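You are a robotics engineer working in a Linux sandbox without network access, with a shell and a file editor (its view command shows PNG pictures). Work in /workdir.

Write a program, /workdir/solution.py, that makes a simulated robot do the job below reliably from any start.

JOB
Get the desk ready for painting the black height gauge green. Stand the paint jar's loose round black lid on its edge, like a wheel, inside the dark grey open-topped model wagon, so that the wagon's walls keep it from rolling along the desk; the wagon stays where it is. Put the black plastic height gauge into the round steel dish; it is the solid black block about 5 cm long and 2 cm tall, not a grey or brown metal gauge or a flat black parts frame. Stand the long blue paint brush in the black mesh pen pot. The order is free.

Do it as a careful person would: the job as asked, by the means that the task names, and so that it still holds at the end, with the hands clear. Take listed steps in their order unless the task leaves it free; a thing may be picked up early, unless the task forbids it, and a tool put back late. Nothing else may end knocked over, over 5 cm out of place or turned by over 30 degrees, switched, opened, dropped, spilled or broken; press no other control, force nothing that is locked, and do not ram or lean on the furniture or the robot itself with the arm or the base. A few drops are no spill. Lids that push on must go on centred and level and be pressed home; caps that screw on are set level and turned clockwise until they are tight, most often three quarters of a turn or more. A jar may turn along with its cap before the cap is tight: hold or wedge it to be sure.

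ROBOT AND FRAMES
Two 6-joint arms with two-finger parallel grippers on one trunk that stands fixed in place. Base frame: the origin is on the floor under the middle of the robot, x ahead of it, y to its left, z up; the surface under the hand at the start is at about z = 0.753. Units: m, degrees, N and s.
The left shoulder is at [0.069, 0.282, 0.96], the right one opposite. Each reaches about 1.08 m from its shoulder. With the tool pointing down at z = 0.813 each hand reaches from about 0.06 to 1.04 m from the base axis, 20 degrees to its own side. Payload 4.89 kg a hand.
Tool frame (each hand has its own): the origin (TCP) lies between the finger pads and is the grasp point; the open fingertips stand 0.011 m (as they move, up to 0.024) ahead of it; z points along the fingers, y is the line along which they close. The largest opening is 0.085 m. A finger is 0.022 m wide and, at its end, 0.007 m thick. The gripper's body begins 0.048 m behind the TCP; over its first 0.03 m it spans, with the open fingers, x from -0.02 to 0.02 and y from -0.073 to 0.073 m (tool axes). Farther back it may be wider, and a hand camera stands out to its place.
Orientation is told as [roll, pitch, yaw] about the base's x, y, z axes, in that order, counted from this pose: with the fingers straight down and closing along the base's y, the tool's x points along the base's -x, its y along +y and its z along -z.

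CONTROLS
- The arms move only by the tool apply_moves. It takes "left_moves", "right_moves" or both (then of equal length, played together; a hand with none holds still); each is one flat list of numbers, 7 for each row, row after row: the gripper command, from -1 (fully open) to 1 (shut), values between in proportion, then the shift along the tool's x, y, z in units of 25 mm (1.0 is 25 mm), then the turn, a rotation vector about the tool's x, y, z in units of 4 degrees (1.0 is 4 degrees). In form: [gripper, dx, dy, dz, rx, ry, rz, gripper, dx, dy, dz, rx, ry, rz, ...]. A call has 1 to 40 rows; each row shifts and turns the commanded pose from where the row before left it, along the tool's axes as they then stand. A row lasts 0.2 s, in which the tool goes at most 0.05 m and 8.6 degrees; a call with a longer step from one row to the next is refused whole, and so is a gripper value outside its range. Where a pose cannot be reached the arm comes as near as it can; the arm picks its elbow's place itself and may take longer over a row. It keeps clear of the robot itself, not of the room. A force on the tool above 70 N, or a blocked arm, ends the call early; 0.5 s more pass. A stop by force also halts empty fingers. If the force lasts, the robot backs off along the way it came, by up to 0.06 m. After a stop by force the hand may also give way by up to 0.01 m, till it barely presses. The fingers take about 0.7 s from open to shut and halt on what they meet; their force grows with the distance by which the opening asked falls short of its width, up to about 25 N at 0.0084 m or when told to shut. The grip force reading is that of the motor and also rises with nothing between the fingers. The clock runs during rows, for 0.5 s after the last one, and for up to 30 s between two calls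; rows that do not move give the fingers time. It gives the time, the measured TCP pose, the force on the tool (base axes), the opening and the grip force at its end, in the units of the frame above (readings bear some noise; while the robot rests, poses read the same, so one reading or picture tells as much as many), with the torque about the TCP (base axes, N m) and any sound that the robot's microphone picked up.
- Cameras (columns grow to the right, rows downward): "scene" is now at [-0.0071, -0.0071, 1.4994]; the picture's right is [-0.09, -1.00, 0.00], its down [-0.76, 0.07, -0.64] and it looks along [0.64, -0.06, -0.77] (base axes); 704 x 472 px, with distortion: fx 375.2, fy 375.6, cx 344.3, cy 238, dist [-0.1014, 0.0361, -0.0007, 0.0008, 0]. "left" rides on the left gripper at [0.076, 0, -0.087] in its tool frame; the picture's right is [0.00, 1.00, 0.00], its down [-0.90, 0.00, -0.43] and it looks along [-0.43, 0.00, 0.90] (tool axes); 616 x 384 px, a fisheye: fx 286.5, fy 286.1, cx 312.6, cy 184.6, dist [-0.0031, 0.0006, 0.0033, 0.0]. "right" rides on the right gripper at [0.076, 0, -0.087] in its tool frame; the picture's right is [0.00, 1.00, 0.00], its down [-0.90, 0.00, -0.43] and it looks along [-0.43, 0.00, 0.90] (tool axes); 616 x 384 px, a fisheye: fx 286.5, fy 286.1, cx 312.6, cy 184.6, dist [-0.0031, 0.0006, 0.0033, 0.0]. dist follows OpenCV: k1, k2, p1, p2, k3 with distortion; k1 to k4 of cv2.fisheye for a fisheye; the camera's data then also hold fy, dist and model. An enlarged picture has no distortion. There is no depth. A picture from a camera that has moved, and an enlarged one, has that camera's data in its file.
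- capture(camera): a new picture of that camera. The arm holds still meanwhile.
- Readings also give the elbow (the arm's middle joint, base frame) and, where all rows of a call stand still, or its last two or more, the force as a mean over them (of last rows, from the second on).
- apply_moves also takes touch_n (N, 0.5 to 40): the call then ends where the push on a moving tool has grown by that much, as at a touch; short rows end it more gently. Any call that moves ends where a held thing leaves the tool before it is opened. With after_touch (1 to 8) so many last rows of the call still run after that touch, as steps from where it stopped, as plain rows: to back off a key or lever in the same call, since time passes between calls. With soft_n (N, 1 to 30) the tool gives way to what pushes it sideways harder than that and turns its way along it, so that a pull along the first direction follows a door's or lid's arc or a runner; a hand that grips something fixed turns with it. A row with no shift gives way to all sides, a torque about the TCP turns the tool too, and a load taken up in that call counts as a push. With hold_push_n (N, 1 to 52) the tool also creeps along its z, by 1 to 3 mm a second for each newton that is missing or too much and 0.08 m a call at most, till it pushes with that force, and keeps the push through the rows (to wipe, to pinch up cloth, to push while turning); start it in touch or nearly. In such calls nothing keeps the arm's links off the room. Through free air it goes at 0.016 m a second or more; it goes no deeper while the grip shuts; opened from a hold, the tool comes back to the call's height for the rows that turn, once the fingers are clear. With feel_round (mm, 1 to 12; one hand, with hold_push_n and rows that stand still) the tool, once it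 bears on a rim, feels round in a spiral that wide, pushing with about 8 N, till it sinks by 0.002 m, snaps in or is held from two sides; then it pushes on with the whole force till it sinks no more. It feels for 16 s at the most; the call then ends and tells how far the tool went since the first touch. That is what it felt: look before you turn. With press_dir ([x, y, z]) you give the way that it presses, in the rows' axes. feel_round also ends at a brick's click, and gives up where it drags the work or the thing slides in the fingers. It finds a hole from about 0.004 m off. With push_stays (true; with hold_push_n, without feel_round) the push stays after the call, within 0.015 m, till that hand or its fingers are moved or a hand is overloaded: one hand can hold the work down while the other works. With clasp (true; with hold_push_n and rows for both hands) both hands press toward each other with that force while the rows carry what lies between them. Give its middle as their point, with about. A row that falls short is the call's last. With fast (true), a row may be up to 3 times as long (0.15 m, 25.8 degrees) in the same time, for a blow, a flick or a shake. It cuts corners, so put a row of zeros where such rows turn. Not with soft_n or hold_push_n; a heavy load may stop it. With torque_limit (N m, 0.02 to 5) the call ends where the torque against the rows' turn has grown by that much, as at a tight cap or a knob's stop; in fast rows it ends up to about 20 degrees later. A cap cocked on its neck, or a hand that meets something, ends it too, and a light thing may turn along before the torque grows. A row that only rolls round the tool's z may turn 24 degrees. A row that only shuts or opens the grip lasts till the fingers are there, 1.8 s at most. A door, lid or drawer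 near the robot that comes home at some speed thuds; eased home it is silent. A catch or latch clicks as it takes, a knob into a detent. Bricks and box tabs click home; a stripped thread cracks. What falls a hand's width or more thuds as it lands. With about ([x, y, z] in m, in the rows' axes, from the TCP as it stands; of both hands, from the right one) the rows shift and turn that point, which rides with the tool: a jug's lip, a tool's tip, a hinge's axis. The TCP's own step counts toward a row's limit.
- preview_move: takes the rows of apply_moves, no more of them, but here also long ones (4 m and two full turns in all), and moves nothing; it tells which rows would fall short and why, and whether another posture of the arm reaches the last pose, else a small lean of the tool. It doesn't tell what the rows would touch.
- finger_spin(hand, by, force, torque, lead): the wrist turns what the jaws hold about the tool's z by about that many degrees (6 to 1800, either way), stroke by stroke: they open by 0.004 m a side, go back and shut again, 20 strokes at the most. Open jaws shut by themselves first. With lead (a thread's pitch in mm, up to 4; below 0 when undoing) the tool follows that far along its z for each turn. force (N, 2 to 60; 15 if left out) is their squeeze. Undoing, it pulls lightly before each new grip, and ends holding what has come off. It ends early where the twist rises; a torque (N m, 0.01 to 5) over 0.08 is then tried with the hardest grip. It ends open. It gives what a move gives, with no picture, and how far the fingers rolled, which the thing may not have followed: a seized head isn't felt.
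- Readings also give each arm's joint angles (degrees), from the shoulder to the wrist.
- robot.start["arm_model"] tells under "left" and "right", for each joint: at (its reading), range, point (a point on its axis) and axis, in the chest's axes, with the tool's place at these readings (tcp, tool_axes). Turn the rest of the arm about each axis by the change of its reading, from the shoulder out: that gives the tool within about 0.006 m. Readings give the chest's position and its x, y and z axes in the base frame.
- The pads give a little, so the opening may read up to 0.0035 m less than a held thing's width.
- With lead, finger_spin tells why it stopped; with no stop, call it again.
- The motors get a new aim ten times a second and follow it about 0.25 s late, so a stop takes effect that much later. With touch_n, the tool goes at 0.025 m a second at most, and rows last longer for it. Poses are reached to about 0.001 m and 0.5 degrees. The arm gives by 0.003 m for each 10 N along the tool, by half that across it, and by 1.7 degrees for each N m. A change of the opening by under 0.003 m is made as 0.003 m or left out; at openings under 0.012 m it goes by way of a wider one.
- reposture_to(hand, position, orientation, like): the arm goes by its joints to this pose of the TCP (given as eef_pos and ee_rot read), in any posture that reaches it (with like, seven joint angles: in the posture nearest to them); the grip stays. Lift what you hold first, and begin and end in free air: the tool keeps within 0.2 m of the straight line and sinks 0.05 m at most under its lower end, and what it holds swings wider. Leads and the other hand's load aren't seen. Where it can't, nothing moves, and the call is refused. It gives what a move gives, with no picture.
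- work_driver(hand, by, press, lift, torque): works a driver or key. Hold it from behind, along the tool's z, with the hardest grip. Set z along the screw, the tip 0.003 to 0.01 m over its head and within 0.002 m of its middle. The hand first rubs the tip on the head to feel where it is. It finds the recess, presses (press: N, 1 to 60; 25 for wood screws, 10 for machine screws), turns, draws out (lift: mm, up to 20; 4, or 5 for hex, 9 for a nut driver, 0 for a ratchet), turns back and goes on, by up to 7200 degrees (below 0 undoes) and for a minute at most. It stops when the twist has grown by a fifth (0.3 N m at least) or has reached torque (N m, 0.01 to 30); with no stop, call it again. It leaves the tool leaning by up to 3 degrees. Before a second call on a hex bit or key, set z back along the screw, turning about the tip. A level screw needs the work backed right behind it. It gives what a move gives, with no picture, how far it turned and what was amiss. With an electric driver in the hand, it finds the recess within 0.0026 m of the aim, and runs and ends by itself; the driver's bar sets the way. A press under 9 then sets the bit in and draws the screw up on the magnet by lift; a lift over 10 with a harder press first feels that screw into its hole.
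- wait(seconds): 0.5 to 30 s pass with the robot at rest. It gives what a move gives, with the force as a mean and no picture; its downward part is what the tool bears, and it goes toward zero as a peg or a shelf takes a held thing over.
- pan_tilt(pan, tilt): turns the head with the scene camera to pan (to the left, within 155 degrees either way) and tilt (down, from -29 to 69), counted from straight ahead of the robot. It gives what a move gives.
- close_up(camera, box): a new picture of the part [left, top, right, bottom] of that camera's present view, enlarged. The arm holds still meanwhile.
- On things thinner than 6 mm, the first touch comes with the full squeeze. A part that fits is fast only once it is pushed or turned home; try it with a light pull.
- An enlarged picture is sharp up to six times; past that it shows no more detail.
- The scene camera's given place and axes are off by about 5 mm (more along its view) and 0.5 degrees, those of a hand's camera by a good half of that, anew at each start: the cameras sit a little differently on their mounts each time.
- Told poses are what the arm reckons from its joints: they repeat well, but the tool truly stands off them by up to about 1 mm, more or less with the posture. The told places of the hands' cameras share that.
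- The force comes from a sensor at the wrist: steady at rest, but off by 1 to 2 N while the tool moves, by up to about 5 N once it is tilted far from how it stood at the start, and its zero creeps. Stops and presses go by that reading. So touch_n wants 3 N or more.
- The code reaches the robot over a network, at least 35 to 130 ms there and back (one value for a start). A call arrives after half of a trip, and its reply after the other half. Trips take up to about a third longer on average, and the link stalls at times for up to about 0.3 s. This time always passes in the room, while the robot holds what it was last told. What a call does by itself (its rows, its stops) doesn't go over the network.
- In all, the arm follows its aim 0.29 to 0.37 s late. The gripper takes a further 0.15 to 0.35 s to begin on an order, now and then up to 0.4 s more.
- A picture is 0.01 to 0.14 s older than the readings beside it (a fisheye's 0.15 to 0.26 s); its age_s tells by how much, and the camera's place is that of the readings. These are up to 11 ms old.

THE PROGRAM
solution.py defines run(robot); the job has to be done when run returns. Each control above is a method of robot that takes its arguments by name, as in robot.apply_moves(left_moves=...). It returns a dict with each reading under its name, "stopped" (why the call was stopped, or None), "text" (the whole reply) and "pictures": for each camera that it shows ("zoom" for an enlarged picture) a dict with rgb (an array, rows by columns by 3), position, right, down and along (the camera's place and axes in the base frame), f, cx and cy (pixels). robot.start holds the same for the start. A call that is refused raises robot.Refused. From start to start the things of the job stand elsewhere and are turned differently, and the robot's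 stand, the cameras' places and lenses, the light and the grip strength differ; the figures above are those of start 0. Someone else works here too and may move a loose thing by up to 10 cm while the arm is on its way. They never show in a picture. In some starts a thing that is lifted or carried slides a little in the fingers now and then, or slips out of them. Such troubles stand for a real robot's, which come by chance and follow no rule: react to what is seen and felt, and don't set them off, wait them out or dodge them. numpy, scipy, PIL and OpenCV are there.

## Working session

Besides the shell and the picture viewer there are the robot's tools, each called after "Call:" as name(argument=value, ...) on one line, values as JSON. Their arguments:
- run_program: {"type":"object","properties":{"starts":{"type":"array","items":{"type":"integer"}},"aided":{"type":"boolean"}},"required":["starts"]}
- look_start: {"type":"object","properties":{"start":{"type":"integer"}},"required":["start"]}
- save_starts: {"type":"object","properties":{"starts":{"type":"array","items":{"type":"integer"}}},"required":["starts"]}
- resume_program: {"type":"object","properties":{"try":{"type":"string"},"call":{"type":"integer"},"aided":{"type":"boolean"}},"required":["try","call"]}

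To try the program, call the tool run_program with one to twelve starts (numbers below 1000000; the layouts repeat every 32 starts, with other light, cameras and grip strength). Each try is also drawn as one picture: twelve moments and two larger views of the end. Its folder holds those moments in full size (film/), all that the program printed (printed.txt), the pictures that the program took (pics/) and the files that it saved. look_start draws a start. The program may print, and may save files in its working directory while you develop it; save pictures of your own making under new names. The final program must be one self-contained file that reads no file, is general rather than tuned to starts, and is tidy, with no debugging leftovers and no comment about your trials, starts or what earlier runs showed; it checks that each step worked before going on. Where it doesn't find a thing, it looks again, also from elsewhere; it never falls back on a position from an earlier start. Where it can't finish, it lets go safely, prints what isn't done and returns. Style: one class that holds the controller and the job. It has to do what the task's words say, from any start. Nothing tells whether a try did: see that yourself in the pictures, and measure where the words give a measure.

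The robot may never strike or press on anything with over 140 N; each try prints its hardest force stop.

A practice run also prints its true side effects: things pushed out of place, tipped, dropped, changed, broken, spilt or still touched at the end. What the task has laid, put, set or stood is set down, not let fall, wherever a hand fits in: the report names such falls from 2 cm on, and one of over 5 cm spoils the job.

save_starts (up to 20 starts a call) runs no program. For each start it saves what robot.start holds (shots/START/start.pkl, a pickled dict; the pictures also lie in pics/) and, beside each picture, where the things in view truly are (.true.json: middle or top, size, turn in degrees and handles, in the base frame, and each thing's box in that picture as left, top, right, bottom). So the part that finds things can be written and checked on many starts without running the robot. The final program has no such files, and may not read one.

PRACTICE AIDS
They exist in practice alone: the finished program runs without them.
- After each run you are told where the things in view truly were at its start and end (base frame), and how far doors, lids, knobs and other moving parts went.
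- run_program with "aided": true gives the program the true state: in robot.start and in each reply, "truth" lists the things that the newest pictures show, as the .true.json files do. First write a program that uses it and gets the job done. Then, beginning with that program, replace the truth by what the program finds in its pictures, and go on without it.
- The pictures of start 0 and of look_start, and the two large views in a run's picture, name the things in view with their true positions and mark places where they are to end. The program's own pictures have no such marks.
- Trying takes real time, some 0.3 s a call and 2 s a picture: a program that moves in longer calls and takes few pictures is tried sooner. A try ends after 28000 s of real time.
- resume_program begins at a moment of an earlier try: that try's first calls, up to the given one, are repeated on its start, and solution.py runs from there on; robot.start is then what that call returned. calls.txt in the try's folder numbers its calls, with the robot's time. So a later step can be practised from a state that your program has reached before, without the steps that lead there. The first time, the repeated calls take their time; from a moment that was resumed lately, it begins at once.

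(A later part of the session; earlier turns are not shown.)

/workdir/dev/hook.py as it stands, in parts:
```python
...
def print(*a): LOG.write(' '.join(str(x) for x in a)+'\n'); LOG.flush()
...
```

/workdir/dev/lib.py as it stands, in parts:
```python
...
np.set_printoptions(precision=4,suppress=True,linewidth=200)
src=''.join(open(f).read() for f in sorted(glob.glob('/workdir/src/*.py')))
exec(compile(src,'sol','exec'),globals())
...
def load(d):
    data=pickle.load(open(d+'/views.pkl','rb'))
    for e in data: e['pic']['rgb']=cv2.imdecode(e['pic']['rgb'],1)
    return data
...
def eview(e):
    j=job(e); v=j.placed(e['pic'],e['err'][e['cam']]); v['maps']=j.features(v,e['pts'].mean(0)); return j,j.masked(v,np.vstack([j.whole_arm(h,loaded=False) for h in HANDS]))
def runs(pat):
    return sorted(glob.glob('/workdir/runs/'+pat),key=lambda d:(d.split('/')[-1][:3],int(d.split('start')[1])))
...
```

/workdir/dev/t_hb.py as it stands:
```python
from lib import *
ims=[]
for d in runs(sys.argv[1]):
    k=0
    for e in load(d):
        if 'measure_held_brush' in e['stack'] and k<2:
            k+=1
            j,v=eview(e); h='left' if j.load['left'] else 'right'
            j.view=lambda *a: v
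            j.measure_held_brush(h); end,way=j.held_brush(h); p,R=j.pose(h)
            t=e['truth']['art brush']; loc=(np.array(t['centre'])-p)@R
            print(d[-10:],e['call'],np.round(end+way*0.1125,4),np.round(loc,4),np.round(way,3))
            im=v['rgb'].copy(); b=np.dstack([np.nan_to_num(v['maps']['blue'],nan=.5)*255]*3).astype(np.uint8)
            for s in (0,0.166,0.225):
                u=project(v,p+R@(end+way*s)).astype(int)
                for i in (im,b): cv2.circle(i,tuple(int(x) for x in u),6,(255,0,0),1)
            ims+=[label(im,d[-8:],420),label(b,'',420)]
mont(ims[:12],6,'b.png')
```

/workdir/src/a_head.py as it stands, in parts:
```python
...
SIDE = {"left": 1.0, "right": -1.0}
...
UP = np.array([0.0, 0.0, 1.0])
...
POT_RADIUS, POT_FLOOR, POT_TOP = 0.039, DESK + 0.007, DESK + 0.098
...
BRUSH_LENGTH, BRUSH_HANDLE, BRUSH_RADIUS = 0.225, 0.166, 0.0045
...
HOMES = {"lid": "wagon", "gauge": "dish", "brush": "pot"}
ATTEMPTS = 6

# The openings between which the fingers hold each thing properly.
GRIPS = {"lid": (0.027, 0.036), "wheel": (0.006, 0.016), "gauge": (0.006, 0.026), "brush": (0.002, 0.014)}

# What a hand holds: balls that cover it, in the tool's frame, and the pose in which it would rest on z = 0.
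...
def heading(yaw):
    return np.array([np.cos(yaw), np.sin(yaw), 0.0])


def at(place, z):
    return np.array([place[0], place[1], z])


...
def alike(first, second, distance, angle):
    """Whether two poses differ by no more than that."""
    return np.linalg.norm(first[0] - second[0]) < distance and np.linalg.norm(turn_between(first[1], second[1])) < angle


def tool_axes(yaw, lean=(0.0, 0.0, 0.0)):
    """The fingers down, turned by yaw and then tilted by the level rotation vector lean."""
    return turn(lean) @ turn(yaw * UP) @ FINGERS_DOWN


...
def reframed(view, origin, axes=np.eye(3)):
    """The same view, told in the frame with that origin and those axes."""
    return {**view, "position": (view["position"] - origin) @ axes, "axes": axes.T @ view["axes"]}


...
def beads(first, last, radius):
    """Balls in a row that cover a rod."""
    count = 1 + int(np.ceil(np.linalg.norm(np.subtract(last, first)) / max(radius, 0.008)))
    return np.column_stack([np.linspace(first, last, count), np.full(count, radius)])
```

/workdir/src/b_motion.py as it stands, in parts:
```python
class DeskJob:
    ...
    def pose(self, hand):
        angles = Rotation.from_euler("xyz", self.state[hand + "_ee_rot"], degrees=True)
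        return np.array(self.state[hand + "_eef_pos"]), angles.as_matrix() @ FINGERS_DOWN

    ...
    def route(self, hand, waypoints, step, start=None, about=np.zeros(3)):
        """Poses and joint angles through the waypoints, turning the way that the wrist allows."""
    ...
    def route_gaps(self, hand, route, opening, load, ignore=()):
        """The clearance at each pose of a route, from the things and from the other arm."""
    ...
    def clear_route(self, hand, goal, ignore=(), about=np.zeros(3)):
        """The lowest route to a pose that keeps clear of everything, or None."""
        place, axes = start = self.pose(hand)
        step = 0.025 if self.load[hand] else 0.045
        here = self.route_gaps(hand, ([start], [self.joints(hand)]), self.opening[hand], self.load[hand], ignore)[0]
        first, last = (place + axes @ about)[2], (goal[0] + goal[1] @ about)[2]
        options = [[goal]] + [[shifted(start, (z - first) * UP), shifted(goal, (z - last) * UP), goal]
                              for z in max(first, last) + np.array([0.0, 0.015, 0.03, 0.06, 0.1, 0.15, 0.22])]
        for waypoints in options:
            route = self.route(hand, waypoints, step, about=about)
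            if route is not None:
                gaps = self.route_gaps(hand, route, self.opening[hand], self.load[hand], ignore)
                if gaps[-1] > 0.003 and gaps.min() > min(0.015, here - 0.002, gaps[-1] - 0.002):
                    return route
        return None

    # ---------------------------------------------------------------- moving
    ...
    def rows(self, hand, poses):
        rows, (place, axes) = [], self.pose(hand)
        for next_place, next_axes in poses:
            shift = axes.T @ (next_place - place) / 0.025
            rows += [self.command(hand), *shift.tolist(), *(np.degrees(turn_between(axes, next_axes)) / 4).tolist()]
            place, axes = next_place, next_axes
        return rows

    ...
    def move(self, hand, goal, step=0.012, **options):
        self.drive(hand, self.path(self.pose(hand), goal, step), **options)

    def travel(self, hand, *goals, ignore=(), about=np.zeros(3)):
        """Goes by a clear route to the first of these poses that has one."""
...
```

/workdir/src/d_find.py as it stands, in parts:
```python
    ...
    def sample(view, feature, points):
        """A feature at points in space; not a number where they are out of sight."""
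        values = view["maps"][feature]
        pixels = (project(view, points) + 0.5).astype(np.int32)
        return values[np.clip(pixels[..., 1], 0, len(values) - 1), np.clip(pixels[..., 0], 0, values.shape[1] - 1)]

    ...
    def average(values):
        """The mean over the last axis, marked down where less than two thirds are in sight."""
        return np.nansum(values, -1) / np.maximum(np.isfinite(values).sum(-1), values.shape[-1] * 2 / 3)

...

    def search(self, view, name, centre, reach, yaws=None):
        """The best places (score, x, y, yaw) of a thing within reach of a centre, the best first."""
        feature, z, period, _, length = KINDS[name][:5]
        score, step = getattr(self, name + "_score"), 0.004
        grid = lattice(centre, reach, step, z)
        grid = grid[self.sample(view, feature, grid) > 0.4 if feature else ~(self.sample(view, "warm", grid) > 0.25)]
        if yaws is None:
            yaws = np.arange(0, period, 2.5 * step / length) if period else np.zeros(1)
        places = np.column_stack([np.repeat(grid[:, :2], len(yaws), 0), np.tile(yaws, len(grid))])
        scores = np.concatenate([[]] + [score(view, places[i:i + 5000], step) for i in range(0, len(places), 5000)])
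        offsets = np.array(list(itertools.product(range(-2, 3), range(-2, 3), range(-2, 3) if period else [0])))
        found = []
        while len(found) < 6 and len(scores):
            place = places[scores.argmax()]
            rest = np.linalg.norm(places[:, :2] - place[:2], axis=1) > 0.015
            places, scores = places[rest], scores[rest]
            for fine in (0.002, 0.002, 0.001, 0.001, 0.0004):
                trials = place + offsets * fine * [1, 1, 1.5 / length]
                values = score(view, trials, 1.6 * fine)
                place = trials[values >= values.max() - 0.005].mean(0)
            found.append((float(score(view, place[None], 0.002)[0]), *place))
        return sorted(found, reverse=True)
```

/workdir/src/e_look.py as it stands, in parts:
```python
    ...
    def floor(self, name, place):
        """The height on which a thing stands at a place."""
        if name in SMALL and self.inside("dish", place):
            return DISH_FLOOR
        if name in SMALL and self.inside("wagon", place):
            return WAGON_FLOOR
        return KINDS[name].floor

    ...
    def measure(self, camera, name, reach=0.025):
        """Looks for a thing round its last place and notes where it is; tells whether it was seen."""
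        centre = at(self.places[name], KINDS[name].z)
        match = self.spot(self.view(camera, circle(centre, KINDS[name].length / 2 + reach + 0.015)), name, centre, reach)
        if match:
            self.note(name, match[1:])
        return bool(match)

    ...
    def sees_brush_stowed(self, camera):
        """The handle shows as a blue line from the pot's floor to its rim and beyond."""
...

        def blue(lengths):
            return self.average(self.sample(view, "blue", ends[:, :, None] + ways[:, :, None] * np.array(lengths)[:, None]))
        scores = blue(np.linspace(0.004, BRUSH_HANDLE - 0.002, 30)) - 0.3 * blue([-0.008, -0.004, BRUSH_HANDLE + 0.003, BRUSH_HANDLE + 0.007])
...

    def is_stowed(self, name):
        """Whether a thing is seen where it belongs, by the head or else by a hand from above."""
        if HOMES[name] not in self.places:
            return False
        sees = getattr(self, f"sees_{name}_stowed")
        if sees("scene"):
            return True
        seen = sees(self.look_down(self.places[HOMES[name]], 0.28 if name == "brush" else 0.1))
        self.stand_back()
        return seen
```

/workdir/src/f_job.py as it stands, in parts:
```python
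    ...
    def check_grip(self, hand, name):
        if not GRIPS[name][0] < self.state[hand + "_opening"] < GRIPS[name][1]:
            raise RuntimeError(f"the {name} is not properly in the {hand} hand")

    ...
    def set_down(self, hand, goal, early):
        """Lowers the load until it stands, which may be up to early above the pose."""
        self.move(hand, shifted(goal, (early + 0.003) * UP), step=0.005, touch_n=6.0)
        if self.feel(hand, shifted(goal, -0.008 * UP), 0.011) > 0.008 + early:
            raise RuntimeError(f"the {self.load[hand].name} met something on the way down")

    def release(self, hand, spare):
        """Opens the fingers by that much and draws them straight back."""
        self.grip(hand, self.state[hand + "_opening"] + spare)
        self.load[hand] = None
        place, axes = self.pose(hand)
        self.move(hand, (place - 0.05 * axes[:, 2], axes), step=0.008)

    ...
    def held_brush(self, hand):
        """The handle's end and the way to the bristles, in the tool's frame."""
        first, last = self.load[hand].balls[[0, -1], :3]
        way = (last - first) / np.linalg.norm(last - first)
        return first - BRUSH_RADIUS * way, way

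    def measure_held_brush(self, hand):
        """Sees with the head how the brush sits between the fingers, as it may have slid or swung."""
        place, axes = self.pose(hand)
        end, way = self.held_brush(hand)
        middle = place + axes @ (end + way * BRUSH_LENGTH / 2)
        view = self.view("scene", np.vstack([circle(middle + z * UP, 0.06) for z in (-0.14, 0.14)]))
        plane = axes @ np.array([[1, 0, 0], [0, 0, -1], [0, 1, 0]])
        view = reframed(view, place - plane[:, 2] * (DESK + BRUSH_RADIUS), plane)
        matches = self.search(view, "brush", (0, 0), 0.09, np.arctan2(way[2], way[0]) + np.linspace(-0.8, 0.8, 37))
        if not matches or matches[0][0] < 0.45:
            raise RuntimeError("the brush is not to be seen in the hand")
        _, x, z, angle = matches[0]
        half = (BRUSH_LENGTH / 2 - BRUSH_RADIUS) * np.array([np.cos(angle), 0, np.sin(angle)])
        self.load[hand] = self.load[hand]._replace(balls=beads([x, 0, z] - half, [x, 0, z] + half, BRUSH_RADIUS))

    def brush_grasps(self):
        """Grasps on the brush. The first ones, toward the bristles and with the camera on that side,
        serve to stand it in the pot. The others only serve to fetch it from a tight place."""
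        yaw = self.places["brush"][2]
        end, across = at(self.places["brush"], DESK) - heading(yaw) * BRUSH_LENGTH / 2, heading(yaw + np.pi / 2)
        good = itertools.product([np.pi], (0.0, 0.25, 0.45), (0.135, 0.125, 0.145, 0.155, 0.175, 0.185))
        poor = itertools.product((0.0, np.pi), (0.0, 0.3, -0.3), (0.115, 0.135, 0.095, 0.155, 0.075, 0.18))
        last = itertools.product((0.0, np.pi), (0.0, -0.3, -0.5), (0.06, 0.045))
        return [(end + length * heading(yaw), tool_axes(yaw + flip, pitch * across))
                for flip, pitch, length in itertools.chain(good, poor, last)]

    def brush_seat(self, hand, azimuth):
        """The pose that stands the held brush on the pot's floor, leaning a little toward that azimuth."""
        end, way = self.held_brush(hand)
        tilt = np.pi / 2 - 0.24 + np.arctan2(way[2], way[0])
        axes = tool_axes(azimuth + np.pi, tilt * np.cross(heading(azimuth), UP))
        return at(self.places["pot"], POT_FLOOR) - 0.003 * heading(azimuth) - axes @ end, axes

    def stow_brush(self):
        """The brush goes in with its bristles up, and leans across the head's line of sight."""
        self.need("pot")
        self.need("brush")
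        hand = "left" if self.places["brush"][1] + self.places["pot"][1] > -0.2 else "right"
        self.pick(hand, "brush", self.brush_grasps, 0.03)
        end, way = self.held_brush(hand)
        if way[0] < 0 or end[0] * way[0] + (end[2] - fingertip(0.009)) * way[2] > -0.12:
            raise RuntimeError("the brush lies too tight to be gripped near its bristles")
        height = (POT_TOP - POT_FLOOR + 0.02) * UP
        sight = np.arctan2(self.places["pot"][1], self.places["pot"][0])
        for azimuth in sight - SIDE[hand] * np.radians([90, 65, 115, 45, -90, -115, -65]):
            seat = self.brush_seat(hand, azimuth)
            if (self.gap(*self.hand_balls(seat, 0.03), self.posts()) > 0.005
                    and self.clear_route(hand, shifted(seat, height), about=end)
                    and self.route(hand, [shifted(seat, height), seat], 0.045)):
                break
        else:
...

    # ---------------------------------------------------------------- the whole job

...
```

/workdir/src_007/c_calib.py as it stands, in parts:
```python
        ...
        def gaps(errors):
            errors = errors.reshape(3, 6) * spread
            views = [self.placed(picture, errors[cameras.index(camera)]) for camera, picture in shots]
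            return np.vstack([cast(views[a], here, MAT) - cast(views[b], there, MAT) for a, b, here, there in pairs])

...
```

View /workdir/view/b.png

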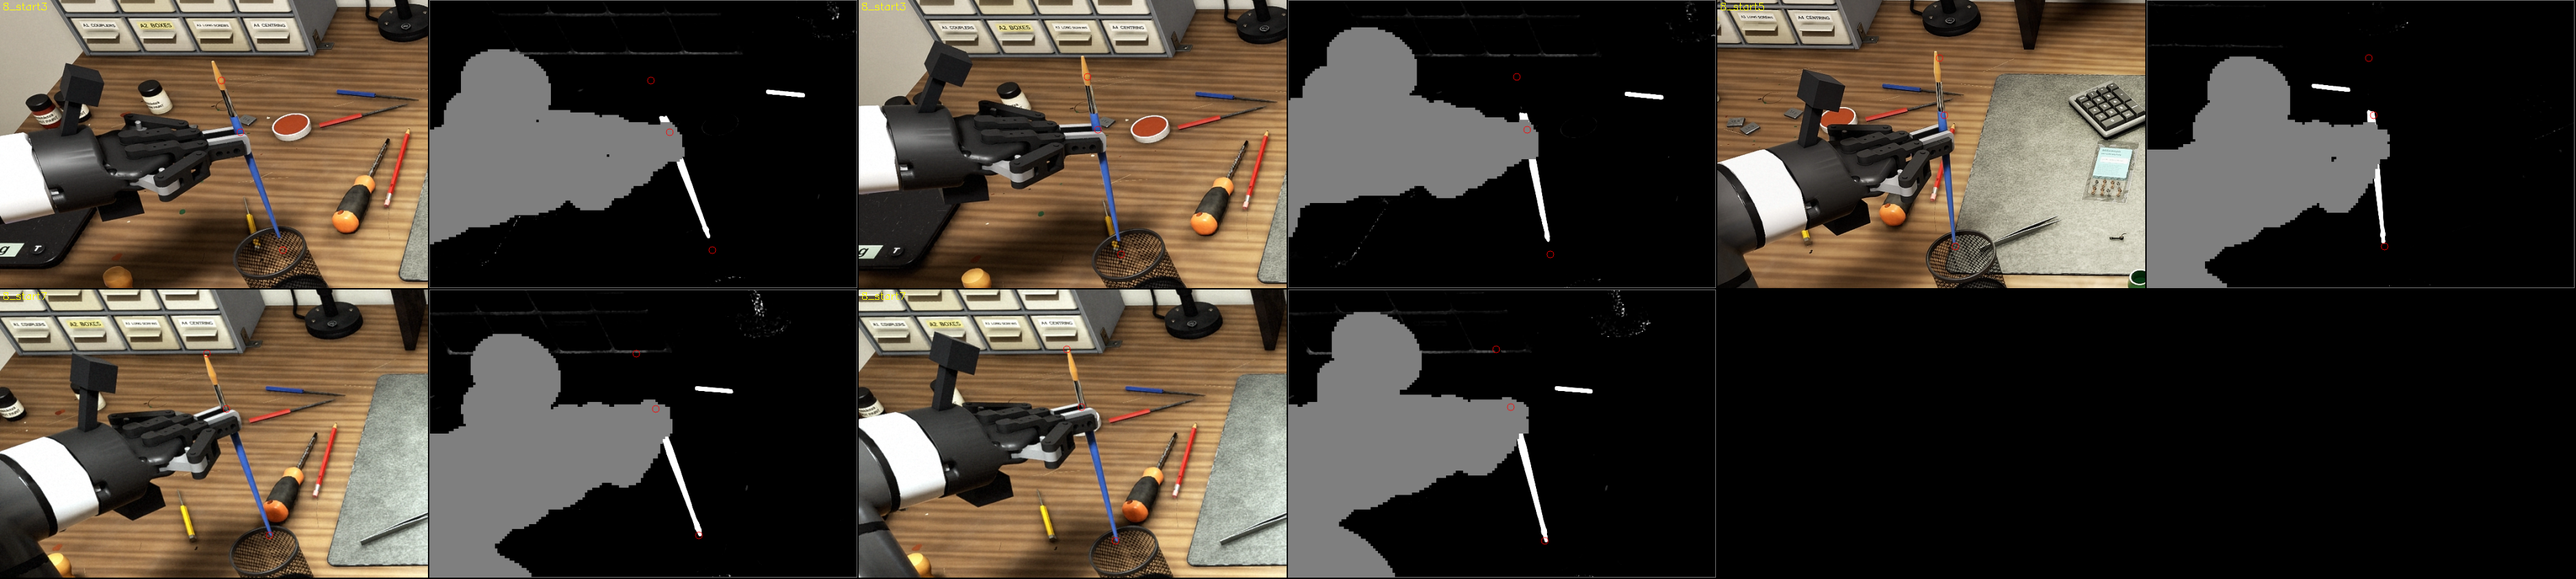

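```bash
cd /workdir && cat > dev/ed.py <<'EOF'
def sub(f,a,b,n=1):
    s=open(f).read(); assert s.count(a)>=1,(f,a); open(f,'w').write(s.replace(a,b) if n==0 else s.replace(a,b,n))
def between(f,a,b,new):
    s=open(f).read(); i=s.index(a); k=s.index(b,i); open(f,'w').write(s[:i]+new+s[k:])
A,B,C,D,E,F=['/workdir/src/'+x for x in ('a_head.py','b_motion.py','c_calib.py','d_find.py','e_look.py','f_job.py')]
EOF
python3 - <<'EOF'
exec(open('/workdir/dev/ed.py').read())
sub(B,'''                if gaps[-1] > 0.003 and gaps.min() > min(0.015, here - 0.002, gaps[-1] - 0.002):
                    return route
        return None
''','''                clear = gaps[-1] > 0.003 and gaps.min() > min(0.015, here - 0.002, gaps[-1] - 0.002)
                if clear and self.reaches(hand, route[0]):
                    return route
        return None

    def reaches(self, hand, poses):
        """Whether the robot itself says that the arm can follow these poses."""
        poses = poses[::-1][::int(np.ceil(len(poses) / 40))][::-1]
        return f"{hand} hand would fall short" not in self.robot.preview_move(**{hand + "_moves": self.rows(hand, poses)})
''')
sub(D,'''    def search(''','''    def handle_score(self, view, ends, ways):
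        """How well the brush's blue handle runs from these ends in space along these ways, and no farther."""
        def blue(lengths):
            return self.average(self.sample(view, "blue", ends[..., None, :] + ways[..., None, :] * lengths[:, None]))
        near = np.array([0.001, 0.003, 0.005])
        return (0.7 * blue(np.linspace(0.004, BRUSH_HANDLE - 0.004, 24)) + 0.3 * (blue(near) - blue(-near))
                - 0.15 * blue(BRUSH_HANDLE + 0.002 + near))

    def search(''')
sub(D,'def search(self, view, name, centre, reach, yaws=None):','def search(self, view, name, centre, reach):')
sub(D,'''        if yaws is None:
            yaws = ''','''        yaws = ''')
between(E,'''
        def blue(lengths):''','''    def is_stowed''','''        scores = self.handle_score(view, ends, ways)
        if scores.max() < 0.5:
            return False
        end, bearing = np.unravel_index(scores.argmax(), scores.shape)
        self.covers["brush"] = beads(ends[end, 0], ends[end, 0] + BRUSH_LENGTH * ways[end, bearing], 0.015) + [0, 0, 0.015, 0]
        return True

''')
between(F,'''        plane = axes @''','''    def brush_grasps''','''        depths, angles, lengths = np.meshgrid(np.arange(0, 0.03, 0.003), np.arctan2(way[2], way[0]) + np.arange(-0.9, 0.9, 0.015),
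                                              np.arange(0.04, 0.22, 0.002))
        ways = np.stack([np.cos(angles), 0 * angles, np.sin(angles)], -1).reshape(-1, 3)
        ends = depths.reshape(-1, 1) * UP - lengths.reshape(-1, 1) * ways
        scores = self.handle_score(reframed(view, place, axes), ends, ways)
        if scores.max() < 0.55:
            raise RuntimeError("the brush is not to be seen in the hand")
        end, way = (values[scores > scores.max() - 0.02].mean(0) for values in (ends, ways))
        balls = beads(end + BRUSH_RADIUS * way, end + (BRUSH_LENGTH - BRUSH_RADIUS) * way, BRUSH_RADIUS)
        self.load[hand] = self.load[hand]._replace(balls=balls)

''')
between(F,'''    def brush_seat(''','''    def stow_brush(''','''    def brush_pose(self, hand, azimuth, slope, z):
        """The pose that holds the brush with its handle's end in the pot's axis, at height z,
        and its bristles toward that azimuth and up by that slope."""
        end, way = self.held_brush(hand)
        axes = tool_axes(azimuth + np.pi, (slope + np.arctan2(way[2], way[0])) * np.cross(heading(azimuth), UP))
        return at(self.places["pot"], z) - axes @ end, axes

    def brush_azimuth(self, hand):
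        """The way in which the brush is to lean in the pot: across the head's line of sight, if the arm can."""
        end = self.held_brush(hand)[0]
        sight = np.arctan2(self.places["pot"][1], self.places["pot"][0])
        for azimuth in sight - SIDE[hand] * np.radians([90, 65, 115, 45, 135, -90, -115, -65]):
            level, over, seat = (self.brush_pose(hand, azimuth, slope, z) for slope, z in BRUSH_STAGES)
            carry = self.clear_route(hand, level, about=end)
            rest = carry and self.route(hand, [over, seat], 0.025, (level, carry[1][-1]), end)
            if rest and self.route_gaps(hand, rest, 0.03, None).min() > 0.005 and self.reaches(hand, carry[0] + rest[0]):
                return azimuth
        raise RuntimeError("the arm cannot bring the brush over the pot")

''')
between(F,'''        height = (POT_TOP''','''    # ---------------------------------------------------------------- the whole''','''        azimuth = self.brush_azimuth(hand)
        level, over, seat = BRUSH_STAGES
        self.travel(hand, self.brush_pose(hand, azimuth, *level), about=end)
        for _ in range(5):
            self.travel(hand, self.brush_pose(hand, azimuth, *over), about=self.held_brush(hand)[0])
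            self.check_grip(hand, "brush")
            self.measure_held_brush(hand)
            if not (self.measure("scene", "pot") or self.measure("scene", "pot", 0.12)):
                raise RuntimeError("the pot is no longer where it was")
            if alike(self.pose(hand), self.brush_pose(hand, azimuth, *over), 0.015, 0.1):
                break
        self.move(hand, self.brush_pose(hand, azimuth, *over))
        self.set_down(hand, self.brush_pose(hand, azimuth, *seat), 0.012)
        self.release(hand, 0.025)

''')
sub(F,'''"""The brush goes in with its bristles up, and leans across the head's line of sight."""''','''"""The brush is carried level, turned bristles up over the pot, and lowered onto its floor."""''')
sub(A,'''ATTEMPTS = 6
''','''ATTEMPTS = 6

# The brush's slope and the height of its handle's end: carried level, over the pot and standing in it.
BRUSH_STAGES = (0.0, POT_TOP + 0.022), (1.33, POT_TOP + 0.022), (1.33, POT_FLOOR)
''')
EOF
cd dev && python3 t_hb.py '008_start[34567]' && cat > t_pb.py <<'EOF'
from lib import *
for d in runs(sys.argv[1]):
    for e in load(d):
        if 'sees_brush_stowed' in e['stack']:
            j,v=eview(e); j.view=lambda *a: v; f=j.handle_score; S=[]
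            j.handle_score=lambda *a: (S.append(f(*a)),S[-1])[1]
            r=j.sees_brush_stowed(e['cam']); c=j.covers['brush'][:,:3].mean(0)-[0,0,.015]
            print(d[-10:],e['call'],e['cam'],r,'%.2f'%S[0].max(),np.round((c-C(e['truth'],'art brush'))*1e3) if r else '')
EOF
python3 t_pb.py '008*'; cd ..; ./build.sh dev/hook.py
```

```text
008_start3 107 [-0.0233  0.      0.025 ] [-0.0221  0.0007  0.0235] [ 0.991  0.    -0.137]
008_start3 110 [-0.0227  0.      0.023 ] [-0.022   0.0006  0.0234] [ 0.989  0.    -0.15 ]
008_start4 182 [-0.0235  0.      0.0227] [-0.0218 -0.0004  0.0202] [ 1.     0.    -0.028]
008_start5 107 [-0.0204  0.      0.019 ] [-0.0213 -0.0004  0.0194] [ 1.     0.    -0.014]
008_start6 144 [-0.0235  0.      0.0171] [-0.0218 -0.0001  0.0199] [ 1.     0.    -0.026]
008_start7 136 [-0.0439  0.      0.0251] [-0.043  -0.      0.0232] [ 0.991  0.    -0.13 ]
008_start7 139 [-0.0455  0.      0.0264] [-0.0435  0.0002  0.0227] [ 0.993  0.    -0.117]
 1287  8208 71437 solution.pyTraceback (most recent call last):
  File "/workdir/dev/t_pb.py", line 7, in <module>
    r=j.sees_brush_stowed(e['cam']); c=j.covers['brush'][:,:3].mean(0)-[0,0,.015]
                                       ~~~~~~~~^^^^^^^^^
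KeyError: 'brush'
```

```bash
cd /workdir/dev && sed -i "s/c=j.covers\['brush'\]\[:,:3\].mean(0)-\[0,0,.015\]/c=r and j.covers['brush'][:,:3].mean(0)-[0,0,.015]/" t_pb.py && python3 t_pb.py '008*'
```

```text
008_start1 235 scene False 0.06 
008_start1 237 left False 0.00 
008_start1 385 scene False 0.04 
008_start1 387 left False 0.00 
008_start3 124 scene True 0.95 [-1. -1. -1.]
008_start3 127 scene True 0.93 [-1. -1. -1.]
008_start4 190 scene True 0.97 [ 5.  2. -2.]
008_start4 193 scene True 0.98 [ 5.  2. -2.]
008_start5 115 scene True 0.90 [-2.  1. -1.]
008_start5 118 scene True 0.91 [-4. -2.  0.]
008_start6 152 scene True 0.91 [2. 4. 0.]
008_start6 155 scene True 0.94 [0. 1. 1.]
008_start7 147 scene True 0.98 [-2. -3. -1.]
008_start7 150 scene True 0.96 [-1. -4. -0.]
```

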